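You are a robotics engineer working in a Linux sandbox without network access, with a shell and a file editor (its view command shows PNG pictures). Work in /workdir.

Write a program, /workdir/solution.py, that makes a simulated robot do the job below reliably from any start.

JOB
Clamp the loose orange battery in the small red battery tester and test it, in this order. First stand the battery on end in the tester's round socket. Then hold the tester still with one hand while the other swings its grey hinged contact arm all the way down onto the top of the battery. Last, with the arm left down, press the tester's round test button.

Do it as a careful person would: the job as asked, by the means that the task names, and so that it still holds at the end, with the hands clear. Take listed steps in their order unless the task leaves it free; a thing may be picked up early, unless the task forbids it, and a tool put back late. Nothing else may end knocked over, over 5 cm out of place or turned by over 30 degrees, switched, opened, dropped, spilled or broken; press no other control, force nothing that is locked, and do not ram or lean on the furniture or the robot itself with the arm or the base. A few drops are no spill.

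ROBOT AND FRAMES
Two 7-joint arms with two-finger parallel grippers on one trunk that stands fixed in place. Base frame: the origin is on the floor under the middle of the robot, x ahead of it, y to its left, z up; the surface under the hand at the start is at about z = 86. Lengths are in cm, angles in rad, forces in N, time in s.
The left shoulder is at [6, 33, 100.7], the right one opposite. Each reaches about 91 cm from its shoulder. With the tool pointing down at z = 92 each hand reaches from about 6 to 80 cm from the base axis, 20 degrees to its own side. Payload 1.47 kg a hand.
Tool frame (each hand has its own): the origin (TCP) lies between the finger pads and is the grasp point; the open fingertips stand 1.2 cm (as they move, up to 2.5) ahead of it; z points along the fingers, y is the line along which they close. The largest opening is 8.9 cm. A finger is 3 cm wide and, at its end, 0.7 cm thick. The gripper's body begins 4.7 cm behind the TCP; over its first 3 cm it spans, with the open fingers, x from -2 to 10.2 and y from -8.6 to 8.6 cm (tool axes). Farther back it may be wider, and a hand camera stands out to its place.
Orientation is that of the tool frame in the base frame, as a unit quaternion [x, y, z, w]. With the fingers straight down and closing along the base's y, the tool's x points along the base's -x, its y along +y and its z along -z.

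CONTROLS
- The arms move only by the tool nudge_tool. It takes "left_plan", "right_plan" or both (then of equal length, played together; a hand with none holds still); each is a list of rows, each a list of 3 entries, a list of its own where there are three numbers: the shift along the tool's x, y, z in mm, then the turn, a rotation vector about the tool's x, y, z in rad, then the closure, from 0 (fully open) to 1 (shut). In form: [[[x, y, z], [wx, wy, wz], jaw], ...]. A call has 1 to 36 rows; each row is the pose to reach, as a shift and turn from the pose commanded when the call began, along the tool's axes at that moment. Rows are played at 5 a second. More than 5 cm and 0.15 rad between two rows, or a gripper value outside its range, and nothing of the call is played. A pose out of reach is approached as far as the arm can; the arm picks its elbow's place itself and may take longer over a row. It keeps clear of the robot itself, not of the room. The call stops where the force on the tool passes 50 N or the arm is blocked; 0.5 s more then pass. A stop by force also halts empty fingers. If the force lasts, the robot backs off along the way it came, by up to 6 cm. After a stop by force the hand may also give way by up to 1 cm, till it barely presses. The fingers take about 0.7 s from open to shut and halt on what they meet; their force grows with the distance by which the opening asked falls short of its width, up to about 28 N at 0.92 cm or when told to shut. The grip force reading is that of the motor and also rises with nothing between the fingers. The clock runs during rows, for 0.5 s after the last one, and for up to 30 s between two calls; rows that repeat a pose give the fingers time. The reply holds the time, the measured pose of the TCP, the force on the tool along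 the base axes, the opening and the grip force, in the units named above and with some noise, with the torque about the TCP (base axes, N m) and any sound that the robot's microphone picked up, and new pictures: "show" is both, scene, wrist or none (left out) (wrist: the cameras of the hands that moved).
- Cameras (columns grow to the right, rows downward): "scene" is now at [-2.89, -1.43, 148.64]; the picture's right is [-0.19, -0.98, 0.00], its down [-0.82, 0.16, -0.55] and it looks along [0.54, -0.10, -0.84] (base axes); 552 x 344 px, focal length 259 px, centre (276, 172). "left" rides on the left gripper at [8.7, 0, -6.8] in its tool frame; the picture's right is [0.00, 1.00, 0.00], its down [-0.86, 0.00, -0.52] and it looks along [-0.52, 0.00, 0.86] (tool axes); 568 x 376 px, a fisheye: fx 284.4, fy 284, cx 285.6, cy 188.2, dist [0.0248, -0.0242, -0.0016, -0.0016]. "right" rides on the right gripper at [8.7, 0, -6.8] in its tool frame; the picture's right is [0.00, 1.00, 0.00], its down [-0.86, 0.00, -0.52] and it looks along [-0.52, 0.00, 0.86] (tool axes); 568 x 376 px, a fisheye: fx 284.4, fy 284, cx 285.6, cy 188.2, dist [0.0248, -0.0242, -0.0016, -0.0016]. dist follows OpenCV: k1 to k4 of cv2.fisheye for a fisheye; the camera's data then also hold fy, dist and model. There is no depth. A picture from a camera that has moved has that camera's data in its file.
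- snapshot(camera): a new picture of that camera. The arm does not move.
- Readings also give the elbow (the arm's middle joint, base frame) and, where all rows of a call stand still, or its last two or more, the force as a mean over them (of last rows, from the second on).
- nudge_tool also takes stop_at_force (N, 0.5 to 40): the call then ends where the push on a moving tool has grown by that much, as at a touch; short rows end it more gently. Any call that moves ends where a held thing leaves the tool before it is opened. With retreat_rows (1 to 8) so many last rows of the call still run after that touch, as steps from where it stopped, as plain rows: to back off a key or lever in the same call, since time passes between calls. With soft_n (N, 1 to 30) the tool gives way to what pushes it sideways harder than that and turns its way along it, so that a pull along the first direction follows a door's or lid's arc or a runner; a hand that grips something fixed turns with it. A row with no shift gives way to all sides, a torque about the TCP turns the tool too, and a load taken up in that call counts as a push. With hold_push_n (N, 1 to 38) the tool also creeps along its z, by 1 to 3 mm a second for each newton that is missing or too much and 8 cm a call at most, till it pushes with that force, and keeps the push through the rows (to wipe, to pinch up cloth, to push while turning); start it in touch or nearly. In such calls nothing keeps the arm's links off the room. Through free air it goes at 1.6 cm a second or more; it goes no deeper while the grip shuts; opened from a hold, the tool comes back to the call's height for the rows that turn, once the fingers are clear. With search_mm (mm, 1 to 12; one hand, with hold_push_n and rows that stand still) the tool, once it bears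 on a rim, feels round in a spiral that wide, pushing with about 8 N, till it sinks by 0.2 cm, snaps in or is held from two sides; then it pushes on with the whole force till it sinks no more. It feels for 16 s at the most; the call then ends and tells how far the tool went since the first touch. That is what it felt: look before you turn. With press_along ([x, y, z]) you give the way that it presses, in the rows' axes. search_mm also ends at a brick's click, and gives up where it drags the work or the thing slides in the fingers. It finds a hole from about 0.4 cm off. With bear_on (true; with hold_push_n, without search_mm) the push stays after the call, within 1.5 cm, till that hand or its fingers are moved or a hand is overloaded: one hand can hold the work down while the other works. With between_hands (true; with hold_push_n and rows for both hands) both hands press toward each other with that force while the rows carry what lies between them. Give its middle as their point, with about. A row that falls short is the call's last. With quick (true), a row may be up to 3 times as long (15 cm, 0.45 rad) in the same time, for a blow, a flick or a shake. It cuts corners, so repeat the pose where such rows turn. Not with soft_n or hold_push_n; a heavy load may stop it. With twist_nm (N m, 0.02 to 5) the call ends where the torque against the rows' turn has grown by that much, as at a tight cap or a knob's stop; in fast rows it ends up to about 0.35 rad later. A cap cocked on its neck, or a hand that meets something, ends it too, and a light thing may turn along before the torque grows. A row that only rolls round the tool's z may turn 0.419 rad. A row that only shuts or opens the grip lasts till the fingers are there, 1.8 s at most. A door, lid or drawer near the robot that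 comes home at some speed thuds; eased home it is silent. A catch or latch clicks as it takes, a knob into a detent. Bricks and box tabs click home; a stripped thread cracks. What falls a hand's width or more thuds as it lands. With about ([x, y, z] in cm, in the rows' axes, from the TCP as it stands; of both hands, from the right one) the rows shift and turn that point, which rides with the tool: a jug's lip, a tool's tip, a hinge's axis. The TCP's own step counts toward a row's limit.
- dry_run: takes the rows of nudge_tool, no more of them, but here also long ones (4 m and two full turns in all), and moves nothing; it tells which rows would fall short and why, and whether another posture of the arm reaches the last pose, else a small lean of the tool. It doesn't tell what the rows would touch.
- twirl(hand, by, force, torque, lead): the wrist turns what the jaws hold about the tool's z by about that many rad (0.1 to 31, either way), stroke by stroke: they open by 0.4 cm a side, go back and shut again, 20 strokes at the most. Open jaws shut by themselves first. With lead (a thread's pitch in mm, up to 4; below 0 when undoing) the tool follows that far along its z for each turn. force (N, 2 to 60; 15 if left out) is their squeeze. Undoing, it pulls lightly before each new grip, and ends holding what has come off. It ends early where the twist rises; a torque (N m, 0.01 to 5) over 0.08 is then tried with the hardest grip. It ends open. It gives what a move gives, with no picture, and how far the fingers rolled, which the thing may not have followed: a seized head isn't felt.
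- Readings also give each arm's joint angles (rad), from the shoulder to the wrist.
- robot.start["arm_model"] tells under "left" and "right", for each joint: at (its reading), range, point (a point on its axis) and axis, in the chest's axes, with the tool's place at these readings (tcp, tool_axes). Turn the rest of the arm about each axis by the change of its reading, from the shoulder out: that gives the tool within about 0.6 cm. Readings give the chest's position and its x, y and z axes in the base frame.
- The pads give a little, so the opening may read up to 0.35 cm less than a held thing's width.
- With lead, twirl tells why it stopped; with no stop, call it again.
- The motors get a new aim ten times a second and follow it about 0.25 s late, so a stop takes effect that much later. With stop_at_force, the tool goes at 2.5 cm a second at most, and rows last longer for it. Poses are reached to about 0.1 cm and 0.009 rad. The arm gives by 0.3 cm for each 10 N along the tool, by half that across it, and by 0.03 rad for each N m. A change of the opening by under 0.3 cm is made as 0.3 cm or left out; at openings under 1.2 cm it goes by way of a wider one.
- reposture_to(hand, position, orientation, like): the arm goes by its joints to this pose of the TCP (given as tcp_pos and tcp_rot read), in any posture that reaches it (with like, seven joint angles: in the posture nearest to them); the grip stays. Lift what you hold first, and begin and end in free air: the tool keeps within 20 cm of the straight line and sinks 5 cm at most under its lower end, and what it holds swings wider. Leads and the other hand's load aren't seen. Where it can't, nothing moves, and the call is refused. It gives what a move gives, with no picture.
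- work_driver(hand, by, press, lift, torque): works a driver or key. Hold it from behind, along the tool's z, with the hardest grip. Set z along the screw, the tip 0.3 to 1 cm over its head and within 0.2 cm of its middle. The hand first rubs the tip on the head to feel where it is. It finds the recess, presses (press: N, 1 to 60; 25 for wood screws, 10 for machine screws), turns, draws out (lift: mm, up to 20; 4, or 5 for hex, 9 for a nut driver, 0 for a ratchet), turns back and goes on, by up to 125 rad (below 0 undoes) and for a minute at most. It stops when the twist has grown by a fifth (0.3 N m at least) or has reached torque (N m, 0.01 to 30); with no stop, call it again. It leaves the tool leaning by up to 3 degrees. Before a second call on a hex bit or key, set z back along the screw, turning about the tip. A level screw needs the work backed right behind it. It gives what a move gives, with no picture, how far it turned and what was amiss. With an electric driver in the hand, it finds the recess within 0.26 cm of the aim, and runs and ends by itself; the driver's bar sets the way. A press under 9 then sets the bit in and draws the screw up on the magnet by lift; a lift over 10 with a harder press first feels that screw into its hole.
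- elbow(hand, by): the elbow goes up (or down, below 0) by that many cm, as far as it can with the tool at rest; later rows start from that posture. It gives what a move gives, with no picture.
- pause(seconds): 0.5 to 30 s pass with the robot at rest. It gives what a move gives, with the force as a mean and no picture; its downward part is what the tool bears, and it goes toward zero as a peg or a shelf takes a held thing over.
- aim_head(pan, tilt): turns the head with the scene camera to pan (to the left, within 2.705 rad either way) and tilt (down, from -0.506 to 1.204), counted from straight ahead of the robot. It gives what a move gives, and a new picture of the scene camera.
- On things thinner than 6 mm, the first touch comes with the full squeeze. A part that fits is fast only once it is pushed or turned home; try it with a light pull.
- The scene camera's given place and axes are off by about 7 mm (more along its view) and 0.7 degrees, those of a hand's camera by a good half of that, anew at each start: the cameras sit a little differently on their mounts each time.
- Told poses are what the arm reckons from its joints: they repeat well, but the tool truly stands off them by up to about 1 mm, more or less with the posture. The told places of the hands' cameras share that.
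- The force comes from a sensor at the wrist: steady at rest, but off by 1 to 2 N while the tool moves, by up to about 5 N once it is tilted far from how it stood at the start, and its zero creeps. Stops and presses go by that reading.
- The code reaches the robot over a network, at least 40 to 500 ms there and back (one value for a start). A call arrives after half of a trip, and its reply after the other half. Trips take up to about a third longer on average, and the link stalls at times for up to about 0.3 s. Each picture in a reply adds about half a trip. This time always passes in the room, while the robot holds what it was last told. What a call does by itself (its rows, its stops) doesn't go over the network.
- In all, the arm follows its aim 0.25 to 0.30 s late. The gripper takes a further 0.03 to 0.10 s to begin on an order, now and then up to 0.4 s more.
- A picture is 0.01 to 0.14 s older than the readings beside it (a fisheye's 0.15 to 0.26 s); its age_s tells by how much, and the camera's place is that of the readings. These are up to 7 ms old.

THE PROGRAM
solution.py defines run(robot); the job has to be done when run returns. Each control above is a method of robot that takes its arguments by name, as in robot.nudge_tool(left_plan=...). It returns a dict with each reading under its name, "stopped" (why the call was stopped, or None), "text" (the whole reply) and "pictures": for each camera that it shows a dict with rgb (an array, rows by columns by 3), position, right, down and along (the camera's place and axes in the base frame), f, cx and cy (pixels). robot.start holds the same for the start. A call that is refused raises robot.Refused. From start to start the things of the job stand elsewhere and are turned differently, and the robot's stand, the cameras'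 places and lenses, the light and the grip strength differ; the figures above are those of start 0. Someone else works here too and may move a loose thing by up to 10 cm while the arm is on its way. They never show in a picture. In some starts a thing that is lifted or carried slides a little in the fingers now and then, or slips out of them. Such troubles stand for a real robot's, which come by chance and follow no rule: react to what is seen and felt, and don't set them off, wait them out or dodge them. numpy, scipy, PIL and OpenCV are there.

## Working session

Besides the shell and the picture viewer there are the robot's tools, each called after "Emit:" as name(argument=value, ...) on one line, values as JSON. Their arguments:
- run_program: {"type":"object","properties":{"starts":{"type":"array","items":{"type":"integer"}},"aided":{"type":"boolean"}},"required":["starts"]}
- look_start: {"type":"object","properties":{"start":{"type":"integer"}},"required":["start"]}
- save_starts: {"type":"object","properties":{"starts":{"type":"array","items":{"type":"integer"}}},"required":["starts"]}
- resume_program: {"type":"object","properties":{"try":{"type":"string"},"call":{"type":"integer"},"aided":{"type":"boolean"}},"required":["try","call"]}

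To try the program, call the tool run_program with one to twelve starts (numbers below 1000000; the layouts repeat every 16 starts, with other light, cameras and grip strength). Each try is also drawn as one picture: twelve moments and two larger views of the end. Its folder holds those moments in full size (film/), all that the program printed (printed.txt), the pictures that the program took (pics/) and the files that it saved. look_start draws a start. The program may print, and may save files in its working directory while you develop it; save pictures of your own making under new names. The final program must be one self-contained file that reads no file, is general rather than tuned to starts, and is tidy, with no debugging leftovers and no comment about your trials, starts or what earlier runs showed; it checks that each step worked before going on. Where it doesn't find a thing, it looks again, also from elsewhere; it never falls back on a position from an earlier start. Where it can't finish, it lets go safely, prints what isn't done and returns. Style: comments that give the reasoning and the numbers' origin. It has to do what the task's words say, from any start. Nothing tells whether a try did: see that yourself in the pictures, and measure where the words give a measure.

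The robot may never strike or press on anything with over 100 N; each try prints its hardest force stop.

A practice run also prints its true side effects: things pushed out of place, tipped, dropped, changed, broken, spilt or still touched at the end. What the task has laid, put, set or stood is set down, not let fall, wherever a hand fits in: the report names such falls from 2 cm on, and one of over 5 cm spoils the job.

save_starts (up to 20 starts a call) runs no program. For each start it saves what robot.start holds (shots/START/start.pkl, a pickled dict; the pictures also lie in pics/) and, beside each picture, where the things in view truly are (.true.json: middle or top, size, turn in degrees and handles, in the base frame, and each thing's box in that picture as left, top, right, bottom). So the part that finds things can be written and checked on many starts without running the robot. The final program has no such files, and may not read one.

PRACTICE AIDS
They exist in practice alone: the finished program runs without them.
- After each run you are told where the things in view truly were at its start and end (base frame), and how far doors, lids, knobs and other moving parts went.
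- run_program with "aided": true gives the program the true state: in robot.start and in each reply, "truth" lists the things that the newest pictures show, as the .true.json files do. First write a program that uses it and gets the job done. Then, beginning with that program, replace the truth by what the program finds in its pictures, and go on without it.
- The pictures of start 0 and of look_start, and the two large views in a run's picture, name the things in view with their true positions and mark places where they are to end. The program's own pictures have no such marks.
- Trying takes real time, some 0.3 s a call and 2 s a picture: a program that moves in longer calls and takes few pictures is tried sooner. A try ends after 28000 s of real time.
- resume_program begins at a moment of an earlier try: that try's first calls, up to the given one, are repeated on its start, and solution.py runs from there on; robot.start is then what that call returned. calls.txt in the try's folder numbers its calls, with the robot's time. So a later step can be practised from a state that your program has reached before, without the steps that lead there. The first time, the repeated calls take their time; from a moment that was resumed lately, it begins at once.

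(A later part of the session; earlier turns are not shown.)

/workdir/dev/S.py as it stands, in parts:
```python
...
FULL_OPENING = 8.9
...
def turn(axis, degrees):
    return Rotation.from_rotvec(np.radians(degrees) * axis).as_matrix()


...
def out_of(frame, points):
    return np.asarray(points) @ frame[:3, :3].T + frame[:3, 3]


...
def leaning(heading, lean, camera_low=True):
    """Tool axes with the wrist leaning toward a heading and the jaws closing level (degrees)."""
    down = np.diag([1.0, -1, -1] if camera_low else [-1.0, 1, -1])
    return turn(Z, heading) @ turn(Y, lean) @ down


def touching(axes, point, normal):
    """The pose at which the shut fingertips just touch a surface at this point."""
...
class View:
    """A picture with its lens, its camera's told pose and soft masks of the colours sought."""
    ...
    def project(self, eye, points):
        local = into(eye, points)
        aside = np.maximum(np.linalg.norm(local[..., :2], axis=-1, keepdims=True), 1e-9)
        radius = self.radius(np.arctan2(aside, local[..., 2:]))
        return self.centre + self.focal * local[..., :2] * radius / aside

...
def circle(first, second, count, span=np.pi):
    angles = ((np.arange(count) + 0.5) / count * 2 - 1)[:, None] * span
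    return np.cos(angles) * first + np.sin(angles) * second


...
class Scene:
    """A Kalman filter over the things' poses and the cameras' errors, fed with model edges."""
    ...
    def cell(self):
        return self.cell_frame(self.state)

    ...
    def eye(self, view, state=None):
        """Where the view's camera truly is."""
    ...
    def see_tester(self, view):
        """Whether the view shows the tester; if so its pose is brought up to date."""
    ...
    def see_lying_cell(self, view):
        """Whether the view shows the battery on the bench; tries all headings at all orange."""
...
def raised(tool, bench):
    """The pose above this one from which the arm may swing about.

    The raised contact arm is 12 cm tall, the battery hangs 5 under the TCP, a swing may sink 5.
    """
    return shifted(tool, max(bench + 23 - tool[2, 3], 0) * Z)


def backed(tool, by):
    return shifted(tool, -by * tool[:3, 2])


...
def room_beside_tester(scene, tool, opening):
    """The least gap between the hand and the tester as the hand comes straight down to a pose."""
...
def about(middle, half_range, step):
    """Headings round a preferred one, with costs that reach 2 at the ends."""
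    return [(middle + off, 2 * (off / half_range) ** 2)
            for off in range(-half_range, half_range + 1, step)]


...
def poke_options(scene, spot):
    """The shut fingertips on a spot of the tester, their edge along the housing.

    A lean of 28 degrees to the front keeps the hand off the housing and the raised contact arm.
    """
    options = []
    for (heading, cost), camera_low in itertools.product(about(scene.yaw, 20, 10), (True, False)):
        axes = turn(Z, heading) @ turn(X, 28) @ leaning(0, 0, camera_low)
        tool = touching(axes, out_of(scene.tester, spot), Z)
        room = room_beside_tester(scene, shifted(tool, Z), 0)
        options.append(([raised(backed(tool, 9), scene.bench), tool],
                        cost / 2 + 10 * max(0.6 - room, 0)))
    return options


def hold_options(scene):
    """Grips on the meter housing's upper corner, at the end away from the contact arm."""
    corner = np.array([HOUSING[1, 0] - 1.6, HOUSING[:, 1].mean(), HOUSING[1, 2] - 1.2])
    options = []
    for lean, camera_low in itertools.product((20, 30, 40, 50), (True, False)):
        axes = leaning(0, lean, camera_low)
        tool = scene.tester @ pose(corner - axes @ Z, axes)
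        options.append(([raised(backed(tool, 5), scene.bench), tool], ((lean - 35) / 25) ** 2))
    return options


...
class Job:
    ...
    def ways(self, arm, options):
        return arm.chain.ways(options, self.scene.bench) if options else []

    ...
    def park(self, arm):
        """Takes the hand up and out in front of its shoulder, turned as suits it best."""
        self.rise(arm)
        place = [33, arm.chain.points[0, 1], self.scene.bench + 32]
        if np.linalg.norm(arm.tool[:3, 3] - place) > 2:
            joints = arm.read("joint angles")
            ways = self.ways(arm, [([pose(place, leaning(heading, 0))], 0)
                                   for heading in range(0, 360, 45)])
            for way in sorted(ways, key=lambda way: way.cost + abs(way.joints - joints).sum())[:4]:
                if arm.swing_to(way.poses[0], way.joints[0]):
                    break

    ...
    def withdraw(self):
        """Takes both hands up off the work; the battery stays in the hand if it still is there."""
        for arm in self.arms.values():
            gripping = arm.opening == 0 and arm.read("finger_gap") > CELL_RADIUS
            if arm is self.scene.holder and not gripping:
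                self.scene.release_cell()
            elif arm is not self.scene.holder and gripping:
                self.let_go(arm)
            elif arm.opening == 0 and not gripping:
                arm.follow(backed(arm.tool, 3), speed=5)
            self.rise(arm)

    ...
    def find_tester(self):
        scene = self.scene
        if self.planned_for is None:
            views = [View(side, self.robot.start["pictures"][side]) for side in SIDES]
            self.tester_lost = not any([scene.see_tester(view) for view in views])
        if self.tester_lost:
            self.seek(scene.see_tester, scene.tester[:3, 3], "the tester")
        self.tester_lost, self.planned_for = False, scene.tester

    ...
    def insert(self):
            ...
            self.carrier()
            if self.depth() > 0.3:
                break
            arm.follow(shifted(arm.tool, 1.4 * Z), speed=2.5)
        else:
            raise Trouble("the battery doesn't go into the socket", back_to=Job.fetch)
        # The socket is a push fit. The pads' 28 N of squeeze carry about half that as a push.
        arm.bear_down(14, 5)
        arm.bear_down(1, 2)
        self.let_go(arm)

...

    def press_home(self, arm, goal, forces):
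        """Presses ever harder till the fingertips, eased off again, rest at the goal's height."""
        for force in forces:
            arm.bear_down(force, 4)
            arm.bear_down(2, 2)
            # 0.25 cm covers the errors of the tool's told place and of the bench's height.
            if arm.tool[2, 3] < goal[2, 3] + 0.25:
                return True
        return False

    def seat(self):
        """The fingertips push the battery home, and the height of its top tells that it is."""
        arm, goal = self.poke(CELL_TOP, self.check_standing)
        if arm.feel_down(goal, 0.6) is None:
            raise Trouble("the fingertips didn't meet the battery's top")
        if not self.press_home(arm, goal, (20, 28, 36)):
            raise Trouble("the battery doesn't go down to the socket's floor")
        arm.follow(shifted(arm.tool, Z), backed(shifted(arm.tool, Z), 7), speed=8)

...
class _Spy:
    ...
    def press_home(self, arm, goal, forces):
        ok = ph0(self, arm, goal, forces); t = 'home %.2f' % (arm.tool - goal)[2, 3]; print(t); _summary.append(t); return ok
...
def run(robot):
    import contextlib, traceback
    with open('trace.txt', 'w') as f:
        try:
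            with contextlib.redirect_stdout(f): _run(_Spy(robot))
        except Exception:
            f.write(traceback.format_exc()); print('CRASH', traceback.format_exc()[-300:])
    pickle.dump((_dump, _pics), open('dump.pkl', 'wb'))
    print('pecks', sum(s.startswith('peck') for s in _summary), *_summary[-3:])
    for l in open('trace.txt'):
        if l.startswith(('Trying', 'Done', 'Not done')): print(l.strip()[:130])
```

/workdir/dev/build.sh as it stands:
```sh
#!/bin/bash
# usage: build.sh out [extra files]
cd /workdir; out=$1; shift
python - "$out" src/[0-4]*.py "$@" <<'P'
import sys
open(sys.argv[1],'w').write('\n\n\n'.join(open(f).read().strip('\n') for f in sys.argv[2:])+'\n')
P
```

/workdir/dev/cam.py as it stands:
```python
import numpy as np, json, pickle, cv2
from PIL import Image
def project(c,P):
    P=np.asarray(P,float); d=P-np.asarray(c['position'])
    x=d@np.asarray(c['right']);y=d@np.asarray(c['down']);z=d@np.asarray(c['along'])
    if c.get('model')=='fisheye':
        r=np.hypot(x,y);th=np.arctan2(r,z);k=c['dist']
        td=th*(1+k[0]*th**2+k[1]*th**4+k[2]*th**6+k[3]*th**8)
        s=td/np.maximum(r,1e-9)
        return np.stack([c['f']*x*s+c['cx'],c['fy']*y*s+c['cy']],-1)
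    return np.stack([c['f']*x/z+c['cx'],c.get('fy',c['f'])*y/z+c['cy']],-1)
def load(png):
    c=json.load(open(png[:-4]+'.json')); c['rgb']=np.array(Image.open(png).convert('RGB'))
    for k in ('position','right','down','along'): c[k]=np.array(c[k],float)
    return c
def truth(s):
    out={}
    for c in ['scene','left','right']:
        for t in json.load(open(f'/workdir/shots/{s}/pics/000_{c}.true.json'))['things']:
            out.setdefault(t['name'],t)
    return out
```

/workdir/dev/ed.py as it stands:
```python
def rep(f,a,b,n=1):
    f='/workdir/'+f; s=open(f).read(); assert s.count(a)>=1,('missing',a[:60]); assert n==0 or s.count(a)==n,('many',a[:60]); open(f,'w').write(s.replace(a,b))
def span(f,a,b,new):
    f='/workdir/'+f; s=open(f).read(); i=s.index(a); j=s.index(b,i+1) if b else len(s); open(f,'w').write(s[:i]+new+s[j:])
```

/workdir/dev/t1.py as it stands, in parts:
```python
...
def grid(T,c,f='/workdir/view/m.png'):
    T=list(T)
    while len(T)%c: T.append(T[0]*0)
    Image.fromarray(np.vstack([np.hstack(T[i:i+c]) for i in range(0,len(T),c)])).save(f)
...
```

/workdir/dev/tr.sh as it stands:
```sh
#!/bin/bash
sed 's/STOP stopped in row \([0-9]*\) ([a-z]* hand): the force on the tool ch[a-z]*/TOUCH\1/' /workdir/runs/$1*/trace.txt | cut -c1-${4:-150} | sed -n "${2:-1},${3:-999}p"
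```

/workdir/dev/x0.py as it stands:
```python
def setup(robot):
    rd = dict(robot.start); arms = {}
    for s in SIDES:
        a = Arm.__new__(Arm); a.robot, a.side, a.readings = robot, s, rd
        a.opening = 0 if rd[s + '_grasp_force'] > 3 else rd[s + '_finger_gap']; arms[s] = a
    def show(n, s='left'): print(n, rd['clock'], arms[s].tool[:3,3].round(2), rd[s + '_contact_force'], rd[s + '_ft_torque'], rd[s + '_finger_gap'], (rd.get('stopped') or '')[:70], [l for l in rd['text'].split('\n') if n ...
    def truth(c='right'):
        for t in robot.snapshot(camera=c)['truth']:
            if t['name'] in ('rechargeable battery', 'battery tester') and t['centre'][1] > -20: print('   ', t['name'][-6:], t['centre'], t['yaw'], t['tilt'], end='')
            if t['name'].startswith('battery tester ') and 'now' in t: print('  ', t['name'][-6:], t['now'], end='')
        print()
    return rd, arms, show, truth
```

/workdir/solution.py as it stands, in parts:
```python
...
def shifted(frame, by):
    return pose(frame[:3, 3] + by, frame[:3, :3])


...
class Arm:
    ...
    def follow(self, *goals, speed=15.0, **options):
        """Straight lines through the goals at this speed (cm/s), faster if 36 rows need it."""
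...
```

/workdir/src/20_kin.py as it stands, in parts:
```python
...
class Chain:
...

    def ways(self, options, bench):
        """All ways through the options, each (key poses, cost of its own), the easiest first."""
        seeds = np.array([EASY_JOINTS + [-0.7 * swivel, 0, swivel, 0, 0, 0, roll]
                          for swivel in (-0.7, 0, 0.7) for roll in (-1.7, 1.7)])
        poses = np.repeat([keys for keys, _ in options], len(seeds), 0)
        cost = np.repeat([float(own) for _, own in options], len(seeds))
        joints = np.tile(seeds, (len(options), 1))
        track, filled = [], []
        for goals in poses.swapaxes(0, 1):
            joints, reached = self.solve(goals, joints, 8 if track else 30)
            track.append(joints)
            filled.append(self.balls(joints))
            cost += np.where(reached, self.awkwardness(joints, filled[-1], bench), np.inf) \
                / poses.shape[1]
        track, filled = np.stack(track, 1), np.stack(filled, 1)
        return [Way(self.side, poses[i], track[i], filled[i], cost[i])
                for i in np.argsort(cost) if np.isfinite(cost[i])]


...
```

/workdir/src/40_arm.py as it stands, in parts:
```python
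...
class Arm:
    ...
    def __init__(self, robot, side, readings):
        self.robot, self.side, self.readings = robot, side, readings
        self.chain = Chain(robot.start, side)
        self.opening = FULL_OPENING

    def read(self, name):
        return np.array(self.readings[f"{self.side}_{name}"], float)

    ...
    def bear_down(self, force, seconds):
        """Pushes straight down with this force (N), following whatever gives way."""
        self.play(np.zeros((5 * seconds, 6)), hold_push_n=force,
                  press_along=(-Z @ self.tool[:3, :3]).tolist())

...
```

Emit:
run_program(starts=[4,5,6,7], aided=true)

```text
start 4: the program ran to its end; ended at 188 s after 109 calls; force stops 0; side effects: none; picture: runs/015_start4/film.png
truly, at the start (base frame, cm): rechargeable battery middle [42.5, 7.0, 86.7], turned -90.0 degrees; tester slot top [46.4, -6.3, 87.9], turned -15.0 degrees; battery tester middle [50.0, -6.5, 90.2], turned -15.0 degrees; battery tester contact arm middle [47.0, -4.1, 95.6], turned to 95.0 degrees (shut 0.0, open 95.0); battery tester test button middle [51.5, -8.4, 87.7], slid to -0.0 (shut 0.0, open 0.2); rechargeable battery middle [39.5, -30.0, 86.7], turned -90.0 degrees; rolled socks middle [58.5, -42.0, 88.3]; middle bench drawer middle [47.2, -13.3, 72.2], slid to 0.0 (shut 0.0, open 32.8); checked tea towel middle [67.7, 19.8, 86.1], its own corners [[55.5, 32.3, 86.1], [55.0, 8.5, 86.1], [79.1, 7.8, 86.1], [79.6, 31.7, 86.1]], 100% lying open
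truly, at the end (base frame, cm): rechargeable battery middle [46.5, -6.4, 90.5], turned 85.0 degrees; tester slot top [46.5, -6.4, 87.9], turned -15.0 degrees; battery tester middle [50.1, -6.5, 90.2], turned -15.0 degrees; battery tester contact arm middle [46.4, -6.7, 93.5], turned to 4.4 degrees (shut 0.0, open 95.0); battery tester test button middle [51.6, -8.4, 87.7], slid to -0.0 (shut 0.0, open 0.2); rechargeable battery middle [39.5, -30.0, 86.7], turned -90.0 degrees; rolled socks middle [58.5, -42.0, 88.3]
truly, parts that move: battery tester contact arm turns from 0 (shut) to 95 (open) degrees: 95 at the start, 3.2 to 95 on the way, 4.4 at the end; battery tester test button slides from 0 (shut) to 2 (open) mm: -0 at the start, -0 to 2 on the way, -0 at the end; middle bench drawer slides from 0 (shut) to 328 (open) mm: 0 at the start, 0 to 0 on the way, 0 at the end; battery charger power switch slides from 0 (shut) to 12 (open) mm: 0 at the start, 0 to 0 on the way, 0 at the end; battery charger fast switch slides from 0 (shut) to 12 (open) mm: 0 at the start, 0 to 0 on the way, 0 at the end; wind-up lantern power switch slides from 0 (shut) to 12 (open) mm: -0 at the start, -0 to -0 on the way, -0 at the end; left bench drawer slides from 0 (shut) to 328 (open) mm: 0 at the start, 0 to 0 on the way, 0 at the end; battery charger contact arm turns from 0 (shut) to 95 (open) degrees: 95 at the start, 95 to 95 on the way, 95 at the end
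pecks 1 peck[ 0.01 -0.   -0.68] home -0.12 home -0.07
Done: the battery is clamped in the tester and tested.

start 5: the program ran to its end; ended at 243 s after 118 calls; force stops 0; side effects: none; picture: runs/015_start5/film.png
truly, at the start (base frame, cm): rechargeable battery middle [37.5, 7.0, 86.7], turned -90.0 degrees; tester slot top [37.4, -13.0, 87.9], turned 112.0 degrees; battery tester middle [35.4, -10.0, 90.2], turned 112.0 degrees; battery tester contact arm middle [35.3, -13.8, 95.6], turned to 95.0 degrees (shut 0.0, open 95.0); battery tester test button middle [36.0, -7.6, 87.7], slid to -0.0 (shut 0.0, open 0.2); rechargeable battery middle [34.5, -30.0, 86.7], turned -90.0 degrees; rolled socks middle [53.5, -42.0, 88.3]
truly, at the end (base frame, cm): rechargeable battery middle [37.5, -13.0, 90.5], turned -147.0 degrees; tester slot top [37.5, -13.0, 87.9], turned 112.0 degrees; battery tester middle [35.5, -10.0, 90.2], turned 112.0 degrees; battery tester contact arm middle [37.8, -12.9, 93.5], turned to 5.1 degrees (shut 0.0, open 95.0); battery tester test button middle [36.1, -7.6, 87.7], slid to -0.0 (shut 0.0, open 0.2); rechargeable battery middle [34.5, -30.0, 86.7], turned -90.0 degrees; rolled socks middle [53.5, -42.0, 88.3]; rolled socks middle [62.5, -42.0, 88.6]; press stud middle [54.0, -55.8, 86.6], turned -90.0 degrees
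truly, parts that move: battery tester contact arm turns from 0 (shut) to 95 (open) degrees: 95 at the start, 3.4 to 95 on the way, 5.1 at the end; battery tester test button slides from 0 (shut) to 2 (open) mm: -0 at the start, -0 to 2 on the way, -0 at the end; middle bench drawer slides from 0 (shut) to 328 (open) mm: 0 at the start, 0 to 0 on the way, 0 at the end; battery charger power switch slides from 0 (shut) to 12 (open) mm: 0 at the start, 0 to 0 on the way, 0 at the end; battery charger fast switch slides from 0 (shut) to 12 (open) mm: 0 at the start, 0 to 0 on the way, 0 at the end; battery charger contact arm turns from 0 (shut) to 95 (open) degrees: 95 at the start, 95 to 95 on the way, 95 at the end; left bench drawer slides from 0 (shut) to 328 (open) mm: 0 at the start, 0 to 0 on the way, 0 at the end
pecks 4 peck[ 0.03 -0.11 -0.68] home -0.10 home 0.17
Done: the battery is clamped in the tester and tested.

start 6: the program ran to its end; ended at 145 s after 98 calls; force stops 0; side effects: none; picture: runs/015_start6/film.png
truly, at the start (base frame, cm): rechargeable battery middle [42.5, 12.0, 86.7], turned -90.0 degrees; tester slot top [50.4, -7.0, 87.9], turned 41.0 degrees; battery tester middle [52.5, -4.1, 90.2], turned 41.0 degrees; battery tester contact arm middle [48.9, -5.3, 95.6], turned to 95.0 degrees (shut 0.0, open 95.0); battery tester test button middle [55.0, -3.9, 87.7], slid to -0.0 (shut 0.0, open 0.2); rechargeable battery middle [39.5, -25.0, 86.7], turned -90.0 degrees; rolled socks middle [58.5, -37.0, 88.3]; checked tea towel middle [67.7, 24.8, 86.1], its own corners [[55.5, 37.3, 86.1], [55.0, 13.5, 86.1], [79.1, 12.8, 86.1], [79.6, 36.7, 86.1]], 100% lying open
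truly, at the end (base frame, cm): rechargeable battery middle [42.5, 12.0, 86.7], turned -90.0 degrees; tester slot top [50.4, -7.0, 87.9], turned 41.0 degrees; battery tester middle [52.5, -4.1, 90.2], turned 41.0 degrees; battery tester contact arm middle [48.9, -5.3, 95.6], turned to 95.0 degrees (shut 0.0, open 95.0); battery tester test button middle [55.0, -3.9, 87.7], slid to -0.0 (shut 0.0, open 0.2); rechargeable battery middle [39.5, -25.0, 86.7], turned -90.0 degrees; rolled socks middle [58.5, -37.0, 88.3]; press stud middle [59.0, -50.8, 86.6], turned -90.0 degrees
truly, parts that move: battery tester contact arm turns from 0 (shut) to 95 (open) degrees: 95 at the start, 95 to 95 on the way, 95 at the end; battery tester test button slides from 0 (shut) to 2 (open) mm: -0 at the start, -0 to -0 on the way, -0 at the end; middle bench drawer slides from 0 (shut) to 328 (open) mm: 0 at the start, 0 to 0 on the way, 0 at the end; battery charger power switch slides from 0 (shut) to 12 (open) mm: 0 at the start, 0 to 0 on the way, 0 at the end; battery charger fast switch slides from 0 (shut) to 12 (open) mm: 0 at the start, 0 to 0 on the way, 0 at the end
pecks 0
Trying to find the tester: the left hand was held up on its way
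Trying to find the tester: the left hand was held up on its way
Trying to find the tester: the left hand was held up on its way
Trying to find the tester: the left hand was held up on its way
Trying to find the tester: the left hand was held up on its way
Trying to find the tester: the left hand was held up on its way
Trying to find the tester: the left hand was held up on its way
Trying to find the tester: the left hand was held up on its way
Trying to find the tester: the left hand was held up on its way
Trying to find the tester: the left hand was held up on its way
Trying to find the tester: the left hand was held up on its way
Trying to find the tester: the left hand was held up on its way
Not done: find the tester, pick the battery up, stand it in the socket, push it home, swing the contact arm down, press the test b

start 7: the program ran to its end; ended at 210 s after 110 calls; force stops 0; side effects: none; picture: runs/015_start7/film.png
truly, at the start (base frame, cm): rechargeable battery middle [37.5, 7.0, 86.7], turned -90.0 degrees; tester slot top [38.1, -3.9, 87.9], turned 176.0 degrees; battery tester middle [34.6, -4.5, 90.2], turned 176.0 degrees; battery tester contact arm middle [38.0, -6.2, 95.6], turned to 95.0 degrees (shut 0.0, open 95.0); battery tester test button middle [32.7, -2.9, 87.7], slid to -0.0 (shut 0.0, open 0.2); rechargeable battery middle [34.5, -30.0, 86.7], turned -90.0 degrees; checked tea towel middle [62.7, 19.8, 86.1], its own corners [[50.5, 32.3, 86.1], [50.0, 8.5, 86.1], [74.1, 7.8, 86.1], [74.6, 31.7, 86.1]], 100% lying open; rolled socks middle [53.5, -42.0, 88.3]
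truly, at the end (base frame, cm): rechargeable battery middle [38.1, -3.9, 90.5], turned -84.0 degrees; tester slot top [38.1, -4.0, 87.9], turned 176.0 degrees; battery tester middle [34.5, -4.5, 90.2], turned 176.0 degrees; battery tester contact arm middle [38.1, -3.6, 93.5], turned to 4.8 degrees (shut 0.0, open 95.0); battery tester test button middle [32.6, -2.9, 87.7], slid to -0.0 (shut 0.0, open 0.2); rechargeable battery middle [34.5, -30.0, 86.7], turned -90.0 degrees; rolled socks middle [53.5, -42.0, 88.3]; rolled socks middle [62.5, -42.0, 88.6]; press stud middle [54.0, -55.8, 86.6], turned -90.0 degrees
truly, parts that move: battery tester contact arm turns from 0 (shut) to 95 (open) degrees: 95 at the start, 3.4 to 95 on the way, 4.8 at the end; battery tester test button slides from 0 (shut) to 2 (open) mm: -0 at the start, -0 to 2 on the way, -0 at the end; middle bench drawer slides from 0 (shut) to 328 (open) mm: 0 at the start, 0 to 0 on the way, 0 at the end; battery charger power switch slides from 0 (shut) to 12 (open) mm: 0 at the start, 0 to 0 on the way, 0 at the end; left bench drawer slides from 0 (shut) to 328 (open) mm: 0 at the start, 0 to 0 on the way, 0 at the end
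pecks 1 peck[-0.01 -0.02 -0.61] home -0.05 home 0.03
Done: the battery is clamped in the tester and tested.
```

```bash
cd /workdir; dev/tr.sh 015_start6 1 22 260; echo; dev/tr.sh 015_start5 1 999 130 | sed -n '/^foot/,$p' | grep -v '   way' | tail -62
```

```text
   tester l True 0.07/9 0.99/79  [52.64 -3.9  85.76] 40.5 [ 0.    0.04 -0.07]
   tester r True 0.92/144  [52.43 -4.16 85.96] 41.3 [0.23 0.02 0.2 ]
   way left 0.1
#1 4.8 repos l [ 49.28  -3.61 108.96] F [0.5, 0.0, 0.1] g 8.88    dq 0.00
#2 5.7 nudge l [ 49.31  -3.75 106.54] F [0.4, -0.5, 0.2] g 8.88    
   TRUTH ery:([42.5, 12.0, 86.7], -90.0, 90) ter:([52.5, -4.1, 90.2], 41.0, 0) arm:95.0 ton:-0.0
   tester l True 0.99/135  [52.44 -4.22 85.98] 41.2 [-0.33 -0.   -0.2 ]
   cell l True score 0.47 0.95/57  [42.44 11.88 86.68] [-1.    0.01 -0.  ] 
   way left 1.6
#5 8.4 repos r [ 33.   -33.01 118.01] F [0.1, 0.4, 0.1] g 8.88    dq 0.02
#6 9.4 nudge l [ 49.19  -3.73 108.98] F [0.4, -0.3, -0.1] g 8.88    
#7 12.5 repos l [ 46.54 -11.59 108.96] F [0.2, 0.1, 0.0] g 8.88    dq 0.08
#8 13.5 nudge l [ 46.48 -11.57 106.79] F [0.4, -0.2, -0.2] g 8.88   ['left hand out of reach, approached as far as the arm can: row 1 (row 1: the arm would meet'] 
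Trying to find the tester: the left hand was held up on its way
#9 14.5 nudge l [ 46.5  -11.6  108.91] F [0.2, -0.3, 0.3] g 8.88    
   way left 0.1
#10 17.6 repos l [ 49.29  -3.71 108.99] F [0.4, -0.1, -0.1] g 8.88    dq 0.03
#11 18.6 nudge l [ 49.26  -3.71 106.47] F [0.3, -0.5, 0.0] g 8.88    
   tester l True 0.99/135  [52.44 -4.22 86.  ] 41.2 [-0.4  -0.01 -0.21]
   cell l True score 0.47 0.98/59 MOVED [43.64 11.84 86.7 ] [ 1.   -0.02  0.  ] 
   way left 1.6
#14 21.1 nudge l [ 49.25  -3.74 108.97] F [0.0, -0.1, 0.0] g 8.88    

#66 113.2 nudge r [ 39.26 -12.44  96.26] F [0.2, -0.5, 0.7] g 1.36    
#67 115.5 nudge r [ 39.37 -12.22  94.93] F [0.4, -0.5, 0.5] g 1.36    
#68 118.3 nudge r [ 39.4  -12.28  94.03] F [0.5, 0.7, 7.4] g 1.36 s=11   
foot [ 0.03 -0.11 -0.68]
#69 124.2 nudge r [ 39.38 -12.28  93.05] F [0.1, -0.9, 12.8] g 1.36 h=14   
#70 127.1 nudge r [ 39.33 -12.39  93.04] F [0.0, -1.1, 0.9] g 1.36 h=1   
#71 128.9 nudge r [ 39.33 -12.39  93.04] F [0.2, -0.6, 0.8] g 2.36    
#72 131.0 nudge r [ 42.09 -11.49  97.09] F [0.5, -0.5, 0.3] g 2.36    
#73 132.4 nudge l [ 35.17  -0.47 109.05] F [0.1, -0.2, -0.4] g 8.88    
#74 134.9 repos l [ 33.    33.06 118.07] F [0.1, 0.5, 0.0] g 8.88    dq 0.07
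#75 136.6 nudge r [ 42.1  -11.49 109.07] F [0.3, -0.3, 0.8] g 2.36    
#76 139.5 repos r [ 41.82 -11.24 109.05] F [0.1, -0.5, 0.5] g 2.36    dq 0.06
#77 140.8 nudge r [ 41.79 -11.12 103.53] F [0.2, -0.5, 0.8] g 0.0    
   TRUTH ery:([37.4, -13.1, 90.5], -147.0, 2) ter:([35.3, -10.1, 90.2], 112.0, 0) arm:95.0 ton:-0.0
   tester r True 0.88/148  [ 35.37 -10.05  86.05] 112.2 [0.09 0.23 0.31]
   in socket 0.63865316
   cell_in_socket True
#80 146.7 nudge r [ 37.9  -12.81  97.69] F [0.5, -0.5, 0.3] g 0.0 s=5   
#81 151.5 nudge r [ 37.98 -12.81  95.47] F [-0.1, -0.6, 1.5] g 0.0 s=3 TOUCH19 by as much as was asked; the commanded pose now   
#82 156.4 nudge r [ 38.14 -12.74  95.35] F [-2.2, -1.8, 23.1] g 0.0 h=20   
#83 159.3 nudge r [ 37.95 -12.8   95.44] F [-0.4, -0.8, 2.9] g 0.0 h=2   
home -0.10
#84 161.4 nudge r [ 40.96 -11.51 102.52] F [0.2, -0.4, 0.3] g 0.0    
#85 163.4 nudge r [ 40.95 -11.59 109.06] F [0.1, -0.3, 0.1] g 0.0    
#86 165.5 repos r [ 33.03 -33.07 118.05] F [-0.4, 0.1, 0.5] g 0.0    dq 0.00
#87 167.7 repos l [ 30.83  -5.02 109.02] F [0.0, -0.1, 0.1] g 8.88    dq 0.02
#88 169.4 nudge l [30.93 -5.03 98.54] F [0.0, -0.3, -0.1] g 4.12    
   TRUTH ery:([37.4, -13.1, 90.5], -147.0, 1) ter:([35.3, -10.1, 90.2], 112.0, 0) arm:95.0 ton:-0.0
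   tester l True 0.86/136  [ 35.38 -10.06  86.06] 112.2 [-0.01  0.1   0.12]
#91 174.6 nudge l [31.89 -7.29 94.21] F [0.1, 0.1, 0.0] g 4.12 s=5   
#92 176.4 nudge l [31.89 -7.27 94.22] F [0.4, 0.2, 0.7] g 2.0    
#93 180.6 repos r [ 32.96 -15.42 109.05] F [-0.8, -0.4, 2.4] g 0.0    dq 0.01
#94 185.5 nudge r [ 32.91 -15.46  99.37] F [-0.7, -0.8, 2.4] g 0.0 s=5   
#95 190.6 nudge r [ 38.34 -12.88  97.22] F [-0.7, -0.5, 2.2] g 0.0 s=36   
#96 193.0 nudge r [ 38.78 -12.72  96.71] F [-0.3, -0.3, 3.2] g 0.0 s=3 TOUCH7 by as much as was asked; the commanded pose now l  
#97 197.9 nudge r [ 38.77 -12.72  96.59] F [-1.9, -1.4, 9.9] g 0.0 h=10   
#98 200.8 nudge r [ 38.75 -12.73  96.81] F [-0.8, -0.5, 2.5] g 0.0 h=2   
home 0.17
#99 202.3 nudge r [ 38.69 -12.69  98.9 ] F [-0.7, -0.6, 2.1] g 0.0    
#100 204.1 nudge r [ 38.69 -12.65 109.  ] F [-1.1, -0.1, 1.6] g 0.0    
#101 205.8 nudge l [31.89 -7.28 94.21] F [0.3, -0.2, 0.1] g 2.96    
#102 207.8 nudge l [30.92 -4.9  98.47] F [0.1, -0.2, -0.1] g 2.96    
#103 209.7 nudge l [ 30.93  -4.89 109.16] F [0.5, 0.1, -0.4] g 2.96    
#104 212.1 repos l [ 33.05  33.02 118.  ] F [-0.1, 0.1, 0.0] g 2.96    dq 0.01
#105 216.3 repos r [ 40.38  -5.87 109.04] F [0.4, -0.6, 0.2] g 0.0    dq 0.03
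#106 218.0 nudge r [40.44 -5.86 98.47] F [0.3, -0.4, 0.5] g 0.0    
   TRUTH ery:([37.5, -13.0, 90.5], -147.0, 1) ter:([35.5, -10.0, 90.2], 112.0, 0) arm:5.1 ton:-0.0
   tester r True 0.93/129  [ 35.39 -10.05  86.04] 112.2 [0.09 0.22 0.33]
   lever 0.0018695003
   lever_is_down True
#109 224.4 nudge r [36.4  -7.39 91.52] F [0.2, -0.2, 0.8] g 0.0 s=5   
#110 227.8 nudge r [36.57 -7.41 90.16] F [0.0, -0.3, 2.2] g 0.0 s=3 TOUCH13 by as much as was asked; the commanded pose now  ['hea
#111 231.7 nudge r [36.57 -7.41 90.07] F [-1.6, -1.3, 7.6] g 0.0 h=8   
#112 233.4 nudge r [36.53 -7.44 92.24] F [0.1, -0.3, 0.8] g 0.0    
#113 235.3 nudge r [40.44 -5.85 98.43] F [0.3, -0.5, 0.3] g 0.0    
   tester r True 0.92/122  [ 35.39 -10.05  86.03] 112.2 [0.09 0.22 0.33]
   lever 0.0013151587
   lever_is_down True
#116 239.1 nudge r [ 41.7   -5.34 101.03] F [0.5, -0.3, 0.2] g 0.0    
#117 240.6 nudge r [ 41.71  -5.32 109.03] F [0.2, -0.4, 0.2] g 0.0    
#118 243.0 repos r [ 32.98 -33.01 118.05] F [-0.2, -0.2, 0.3] g 0.0    dq 0.01
Done: the battery is clamped in the tester and tested.
```

```bash
cd /workdir; cat > dev/d.py <<'E'
from cam import *
import S,glob,types,io,contextlib
from t1 import grid
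np.set_printoptions(precision=2,suppress=True,linewidth=200)
class Run:
    def __init__(s,path):
        s.name=path.split('/')[-1]; s.calls,s.pics=pickle.load(open(path+'/dump.pkl','rb'))
    def pic(s,key):
        p=dict(s.pics[key]); p['rgb']=cv2.imdecode(p['rgb'],1); return p
    def scene(s,c,after=False):
        sc=S.Scene(); sc.state=(c['after'] if after else c['state']).copy(); sc.spread=c['spread'].copy(); sc.lever=c['lever']
        sc.holder=c['holder'] and types.SimpleNamespace(side=c['holder'][0],tool=c['holder'][1]); return sc
    def view(s,c): return S.View(c['key'][1],s.pic(c['key']))
    def of(s,kind): return [c for c in s.calls if c['kind']==kind]
def runs(*pats): return [Run(p[:-9]) for pat in pats for p in sorted(glob.glob(f'/workdir/runs/{pat}/dump.pkl'))]
def crop(rgb,c,h,size,pts=(),label=''):
    k=size/2/h; M=np.array([[k,0,size/2-k*c[0]],[0,k,size/2-k*c[1]]])
    im=cv2.warpAffine(rgb,M,(size,size),flags=cv2.INTER_CUBIC)
    for q in (np.reshape(pts,(-1,2))@M[:,:2].T+M[:,2]): cv2.circle(im,tuple(np.round(q*8).astype(int).tolist()),6,(0,255,255),-1,cv2.LINE_AA,3)
    cv2.putText(im,label,(3,12),0,0.42,(255,255,255),1,cv2.LINE_AA); return im
E
dev/build.sh dev/S.py src/50_job.py; cd dev; cat > t4.py <<'E'
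from d import *
T=[]
for r in runs('015*'):
    for c in r.of('see_lying_cell')[:6]:
        sc=r.scene(c,True); v=r.view(c); e=sc.eye(v); px=v.project(e,sc.cell[:3,3]); d=np.linalg.norm(e[:3,3]-sc.cell[:3,3])
        T.append(crop(r.pic(c['key'])['rgb'],px,5*284/d,200,label=f"{r.name[9:]} {c['key'][0]}{c['key'][1][0]} {c['ok']} {px.round()}"))
    for c in (r.of('cell_in_socket')+r.of('lever_is_down')[:1]) or r.of('see_tester')[:2]:
        sc=r.scene(c,True); v=r.view(c); e=sc.eye(v); px=v.project(e,S.out_of(sc.tester,[-2,0,5]))
        T.append(crop(r.pic(c['key'])['rgb'],px,90,200))
grid(T,8)
E
python t4.py; grep -h 'out of reach' ../runs/015_start6/*.txt | head -2
```

```text
#8 13.5 nudge l [ 46.48 -11.57 106.79] F [0.4, -0.2, -0.2] g 8.88   ['left hand out of reach, approached as far as the arm can: row 1 (row 1: the arm would meet'] 
#16 25.2 nudge l [ 46.52 -11.56 106.66] F [0.3, 0.0, 0.1] g 8.88   ['left hand out of reach, approached as far as the arm can: row 2 (row 2: the arm would meet'] 
```

View /workdir/view/m.png

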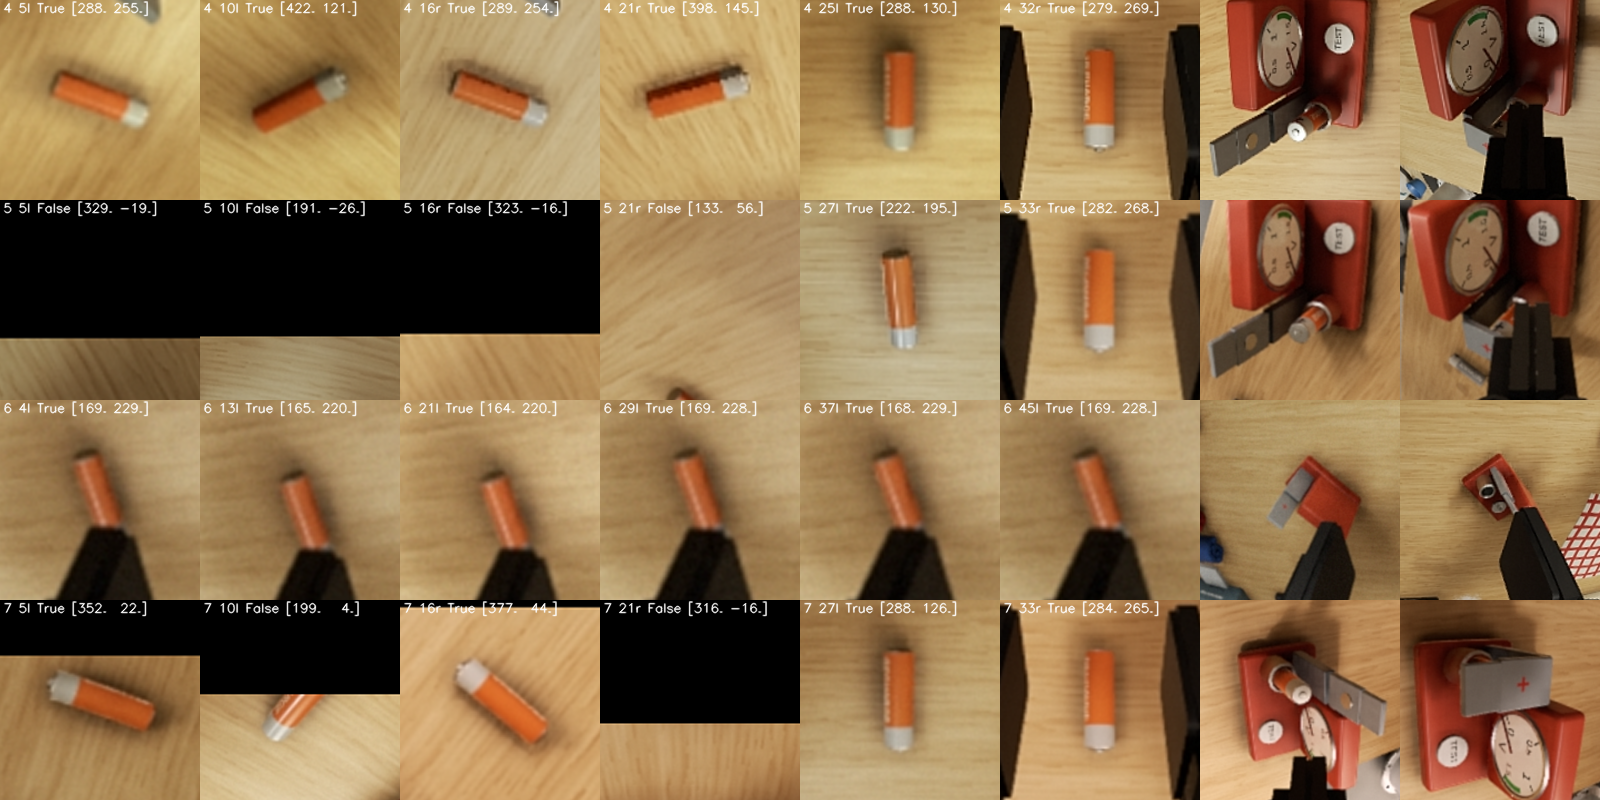

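```bash
cd /workdir; cat > dev/x1.py <<'E'
def run(robot):
    rd, arms, show, truth = setup(robot); arm = arms['left']
    arm.follow(shifted(arm.tool, -4 * Z)); print([l for l in rd['text'].split('\n') if 'reach' in l], rd['left_joint angles'], rd['left_elbow'], rd['right_joint angles'], rd['right_tcp_rot'])
E
dev/build.sh solution.py dev/x0.py dev/x1.py
```

```text
(no output)
```

Emit:
resume_program(try="015_start6", call=7)

```text
start 6: the program ran to its end; ended at 14 s after 1 calls; force stops 0; side effects: none; picture: runs/016_start6/film.png
truly, at the start (base frame, cm): rechargeable battery middle [42.5, 12.0, 86.7], turned -90.0 degrees; tester slot top [50.4, -7.0, 87.9], turned 41.0 degrees; battery tester middle [52.5, -4.1, 90.2], turned 41.0 degrees; battery tester contact arm middle [48.9, -5.3, 95.6], turned to 95.0 degrees (shut 0.0, open 95.0); battery tester test button middle [55.0, -3.9, 87.7], slid to -0.0 (shut 0.0, open 0.2); rechargeable battery middle [39.5, -25.0, 86.7], turned -90.0 degrees; rolled socks middle [58.5, -37.0, 88.3]; checked tea towel middle [67.7, 24.8, 86.1], its own corners [[55.5, 37.3, 86.1], [55.0, 13.5, 86.1], [79.1, 12.8, 86.1], [79.6, 36.7, 86.1]], 100% lying open
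truly, at the end (base frame, cm): rechargeable battery middle [42.5, 12.0, 86.7], turned -90.0 degrees; tester slot top [50.4, -7.0, 87.9], turned 41.0 degrees; battery tester middle [52.5, -4.1, 90.2], turned 41.0 degrees; battery tester contact arm middle [48.9, -5.3, 95.6], turned to 95.0 degrees (shut 0.0, open 95.0); battery tester test button middle [55.0, -3.9, 87.7], slid to -0.0 (shut 0.0, open 0.2); rechargeable battery middle [39.5, -25.0, 86.7], turned -90.0 degrees; rolled socks middle [58.5, -37.0, 88.3]; middle bench drawer middle [47.2, -8.3, 72.2], slid to 0.0 (shut 0.0, open 32.8); rolled socks middle [67.5, -37.0, 88.6]; battery charger power switch middle [82.5, -11.5, 88.4], slid to 0.0 (shut 0.0, open 1.2); battery charger fast switch middle [82.5, -22.5, 88.4], slid to 0.0 (shut 0.0, open 1.2); press stud middle [59.0, -50.8, 86.6], turned -90.0 degrees; battery charger middle [86.0, -17.0, 89.7], turned -90.0 degrees
truly, parts that move: battery tester contact arm turns from 0 (shut) to 95 (open) degrees: 95 at the start, 95 to 95 on the way, 95 at the end; battery tester test button slides from 0 (shut) to 2 (open) mm: -0 at the start, -0 to -0 on the way, -0 at the end; middle bench drawer slides from 0 (shut) to 328 (open) mm: 0 at the start, 0 to 0 on the way, 0 at the end; battery charger power switch slides from 0 (shut) to 12 (open) mm: 0 at the start, 0 to 0 on the way, 0 at the end; battery charger fast switch slides from 0 (shut) to 12 (open) mm: 0 at the start, 0 to 0 on the way, 0 at the end
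['left hand out of reach, approached as far as the arm can: row 2 (row 2: the arm would meet the other arm; short by 1.7 cm and 0.0 rad)'] [1.22, 0.689, -0.297, 0.901, -0.415, 1.754, -1.318] [15.19, 12.39, 120.11] [1.133, -0.834, -0.538, 1.93, -0.422, 1.939, -2.55] [0.0, 1.0, -0.001, 0.002]
```

```bash
cd /workdir/dev; python - <<'E'
from ed import *
J='src/50_job.py'
rep(J,'''        return arm.chain.ways(options, self.scene.bench) if options else []''','''        return arm.chain.ways(options, self.scene.bench, arm.shunned) if options else []''')
rep(J,'''up and out in front of its shoulder,''','''up and out to its own side,''')
rep(J,'''[33, arm.chain.points[0, 1], self.scene.bench + 32]''','''[30, 46 if arm.side == "left" else -46, self.scene.bench + 32]''')
rep(J,'''        for arm in self.arms.values():
            gripping''','''        for arm in self.arms.values():
            arm.shunned.append(arm.read("joint angles"))
            gripping''')
rep(J,'''        arm.bear_down(1, 2)
''','')
span(J,'    def press_home','    def seat','''    def press_home(self, arm, goal, forces):
        """Presses ever harder till the fingertips are down at the goal's height."""
        for force in forces:
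            arm.bear_down(force, 4)
            # 0.2 cm covers the errors of the tool's told place and of the bench's height.
            if arm.tool[2, 3] < goal[2, 3] + 0.2:
                return True
        return False

''')
rep(J,'''            self.tester_lost = not any([scene.see_tester(view) for view in views])
''','''            self.tester_lost = not any([scene.see_tester(view) for view in views])
            for view in views:
                scene.see_lying_cell(view)
''')
rep('src/40_arm.py','''        self.opening = FULL_OPENING
''','''        self.opening = FULL_OPENING
        self.shunned = []       # postures in which something went wrong
''')
rep('src/20_kin.py','''    def ways(self, options, bench):
        """All ways through the options, each (key poses, cost of its own), the easiest first."""''','''    def ways(self, options, bench, shunned):
        """All ways through the options, the easiest first; ending near a shunned posture costs."""''')
rep('src/20_kin.py','''        track, filled = np.stack(track, 1)''','''        for posture in shunned:
            cost += 3 * np.exp(-3 * ((joints - posture) ** 2).sum(1))
        track, filled = np.stack(track, 1)''')
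span('src/45_plans.py','    A lean of 28','def hold_options','''    A lean of 28 degrees to the front keeps the hand off the housing and the raised contact arm.
    The camera is at the socket's end, where the fingers hide neither battery nor contact arm.
    """
    options = []
    for heading, cost in about(scene.yaw, 20, 10):
        axes = turn(Z, heading) @ turn(X, 28) @ leaning(0, 0, camera_low=False)
        tool = touching(axes, out_of(scene.tester, spot), Z)
        room = room_beside_tester(scene, shifted(tool, Z), 0)
        options.append(([raised(backed(tool, 9), scene.bench), tool],
                        cost / 2 + 10 * max(0.5 - room, 0)))
    return options


''')
rep('dev/trace.py','l[:90]','l[:170]')
rep('dev/trace.py','''    for l in open('trace.txt'):
        if l.startswith(('Trying', 'Done', 'Not done')): print(l.strip()[:130])''','''    for l, g in itertools.groupby(l for l in open('trace.txt') if l.startswith(('Trying', 'Done', 'Not done'))): print(len(list(g)), 'x', l.strip()[:110 if l[0] == 'T' else 20])''')
E
cd ..; dev/build.sh solution.py src/50_job.py dev/trace.py; dev/build.sh dev/S.py src/50_job.py; cd dev; python t2.py
```

```text
0 -168 r0.8 r0.5 l5.8 r0.3 l0.5 r1.7 r0.2 room 0.77 0.49 1.21 1.7
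1 -165 l2.2 l0.6 r1.6 l0.4 l0.5 r1.0 r0.3 room 0.55 0.49 1.21 1.9
2 -141 r0.9 r0.2 l2.7 r0.3 l0.5 r2.1 r0.2 room 0.77 0.49 1.21 1.6
3 -78 r0.9 r0.5 l1.4 r0.5 r0.4 l0.3 r0.5 room 0.77 0.49 1.21 1.8
4 -15 r0.9 r0.5 l1.8 r0.9 r1.1 l1.0 r1.3 room 0.77 0.49 1.21 1.5
5 112 r0.8 r0.2 l1.7 r0.3 l1.1 r0.7 r0.3 room 0.77 0.49 1.21 1.7
6 41 r0.8 r0.6 l2.4 r0.6 l0.8 r1.6 r0.9 room 0.77 0.49 1.21 1.5
7 176 r0.8 r0.3 l4.5 r0.4 l0.5 r0.5 r0.2 room 0.77 0.49 1.21 1.6
8 -137 r0.8 r0.5 l2.0 r0.3 r1.1 l0.7 r0.2 room 0.77 0.49 1.21 1.6
9 82 r1.2 r0.3 l1.3 r0.5 l0.5 r0.6 r0.5 room 0.77 0.49 1.21 1.6
10 -31 r0.8 r1.4 l2.6 l0.4 r0.4 l0.9 l0.4 room 0.77 0.49 1.21 1.8
11 138 l1.1 l0.7 r1.0 l0.6 l1.0 r0.5 l0.3 room 0.77 0.49 1.21 1.8
12 -150 r0.8 r0.5 l4.1 r0.3 r1.3 l0.7 r0.2 room 0.77 0.49 1.21 1.6
13 2 r0.9 r0.8 l2.0 r0.8 r0.2 l0.8 r0.8 room 0.77 0.49 1.21 1.7
14 -38 r0.8 r1.7 l3.0 l0.5 r0.3 l1.0 l0.4 room 0.77 0.49 1.21 1.9
15 -11 r0.8 r1.0 l1.6 l0.5 r0.3 l0.6 l0.6 room 0.77 0.49 1.21 1.8
```

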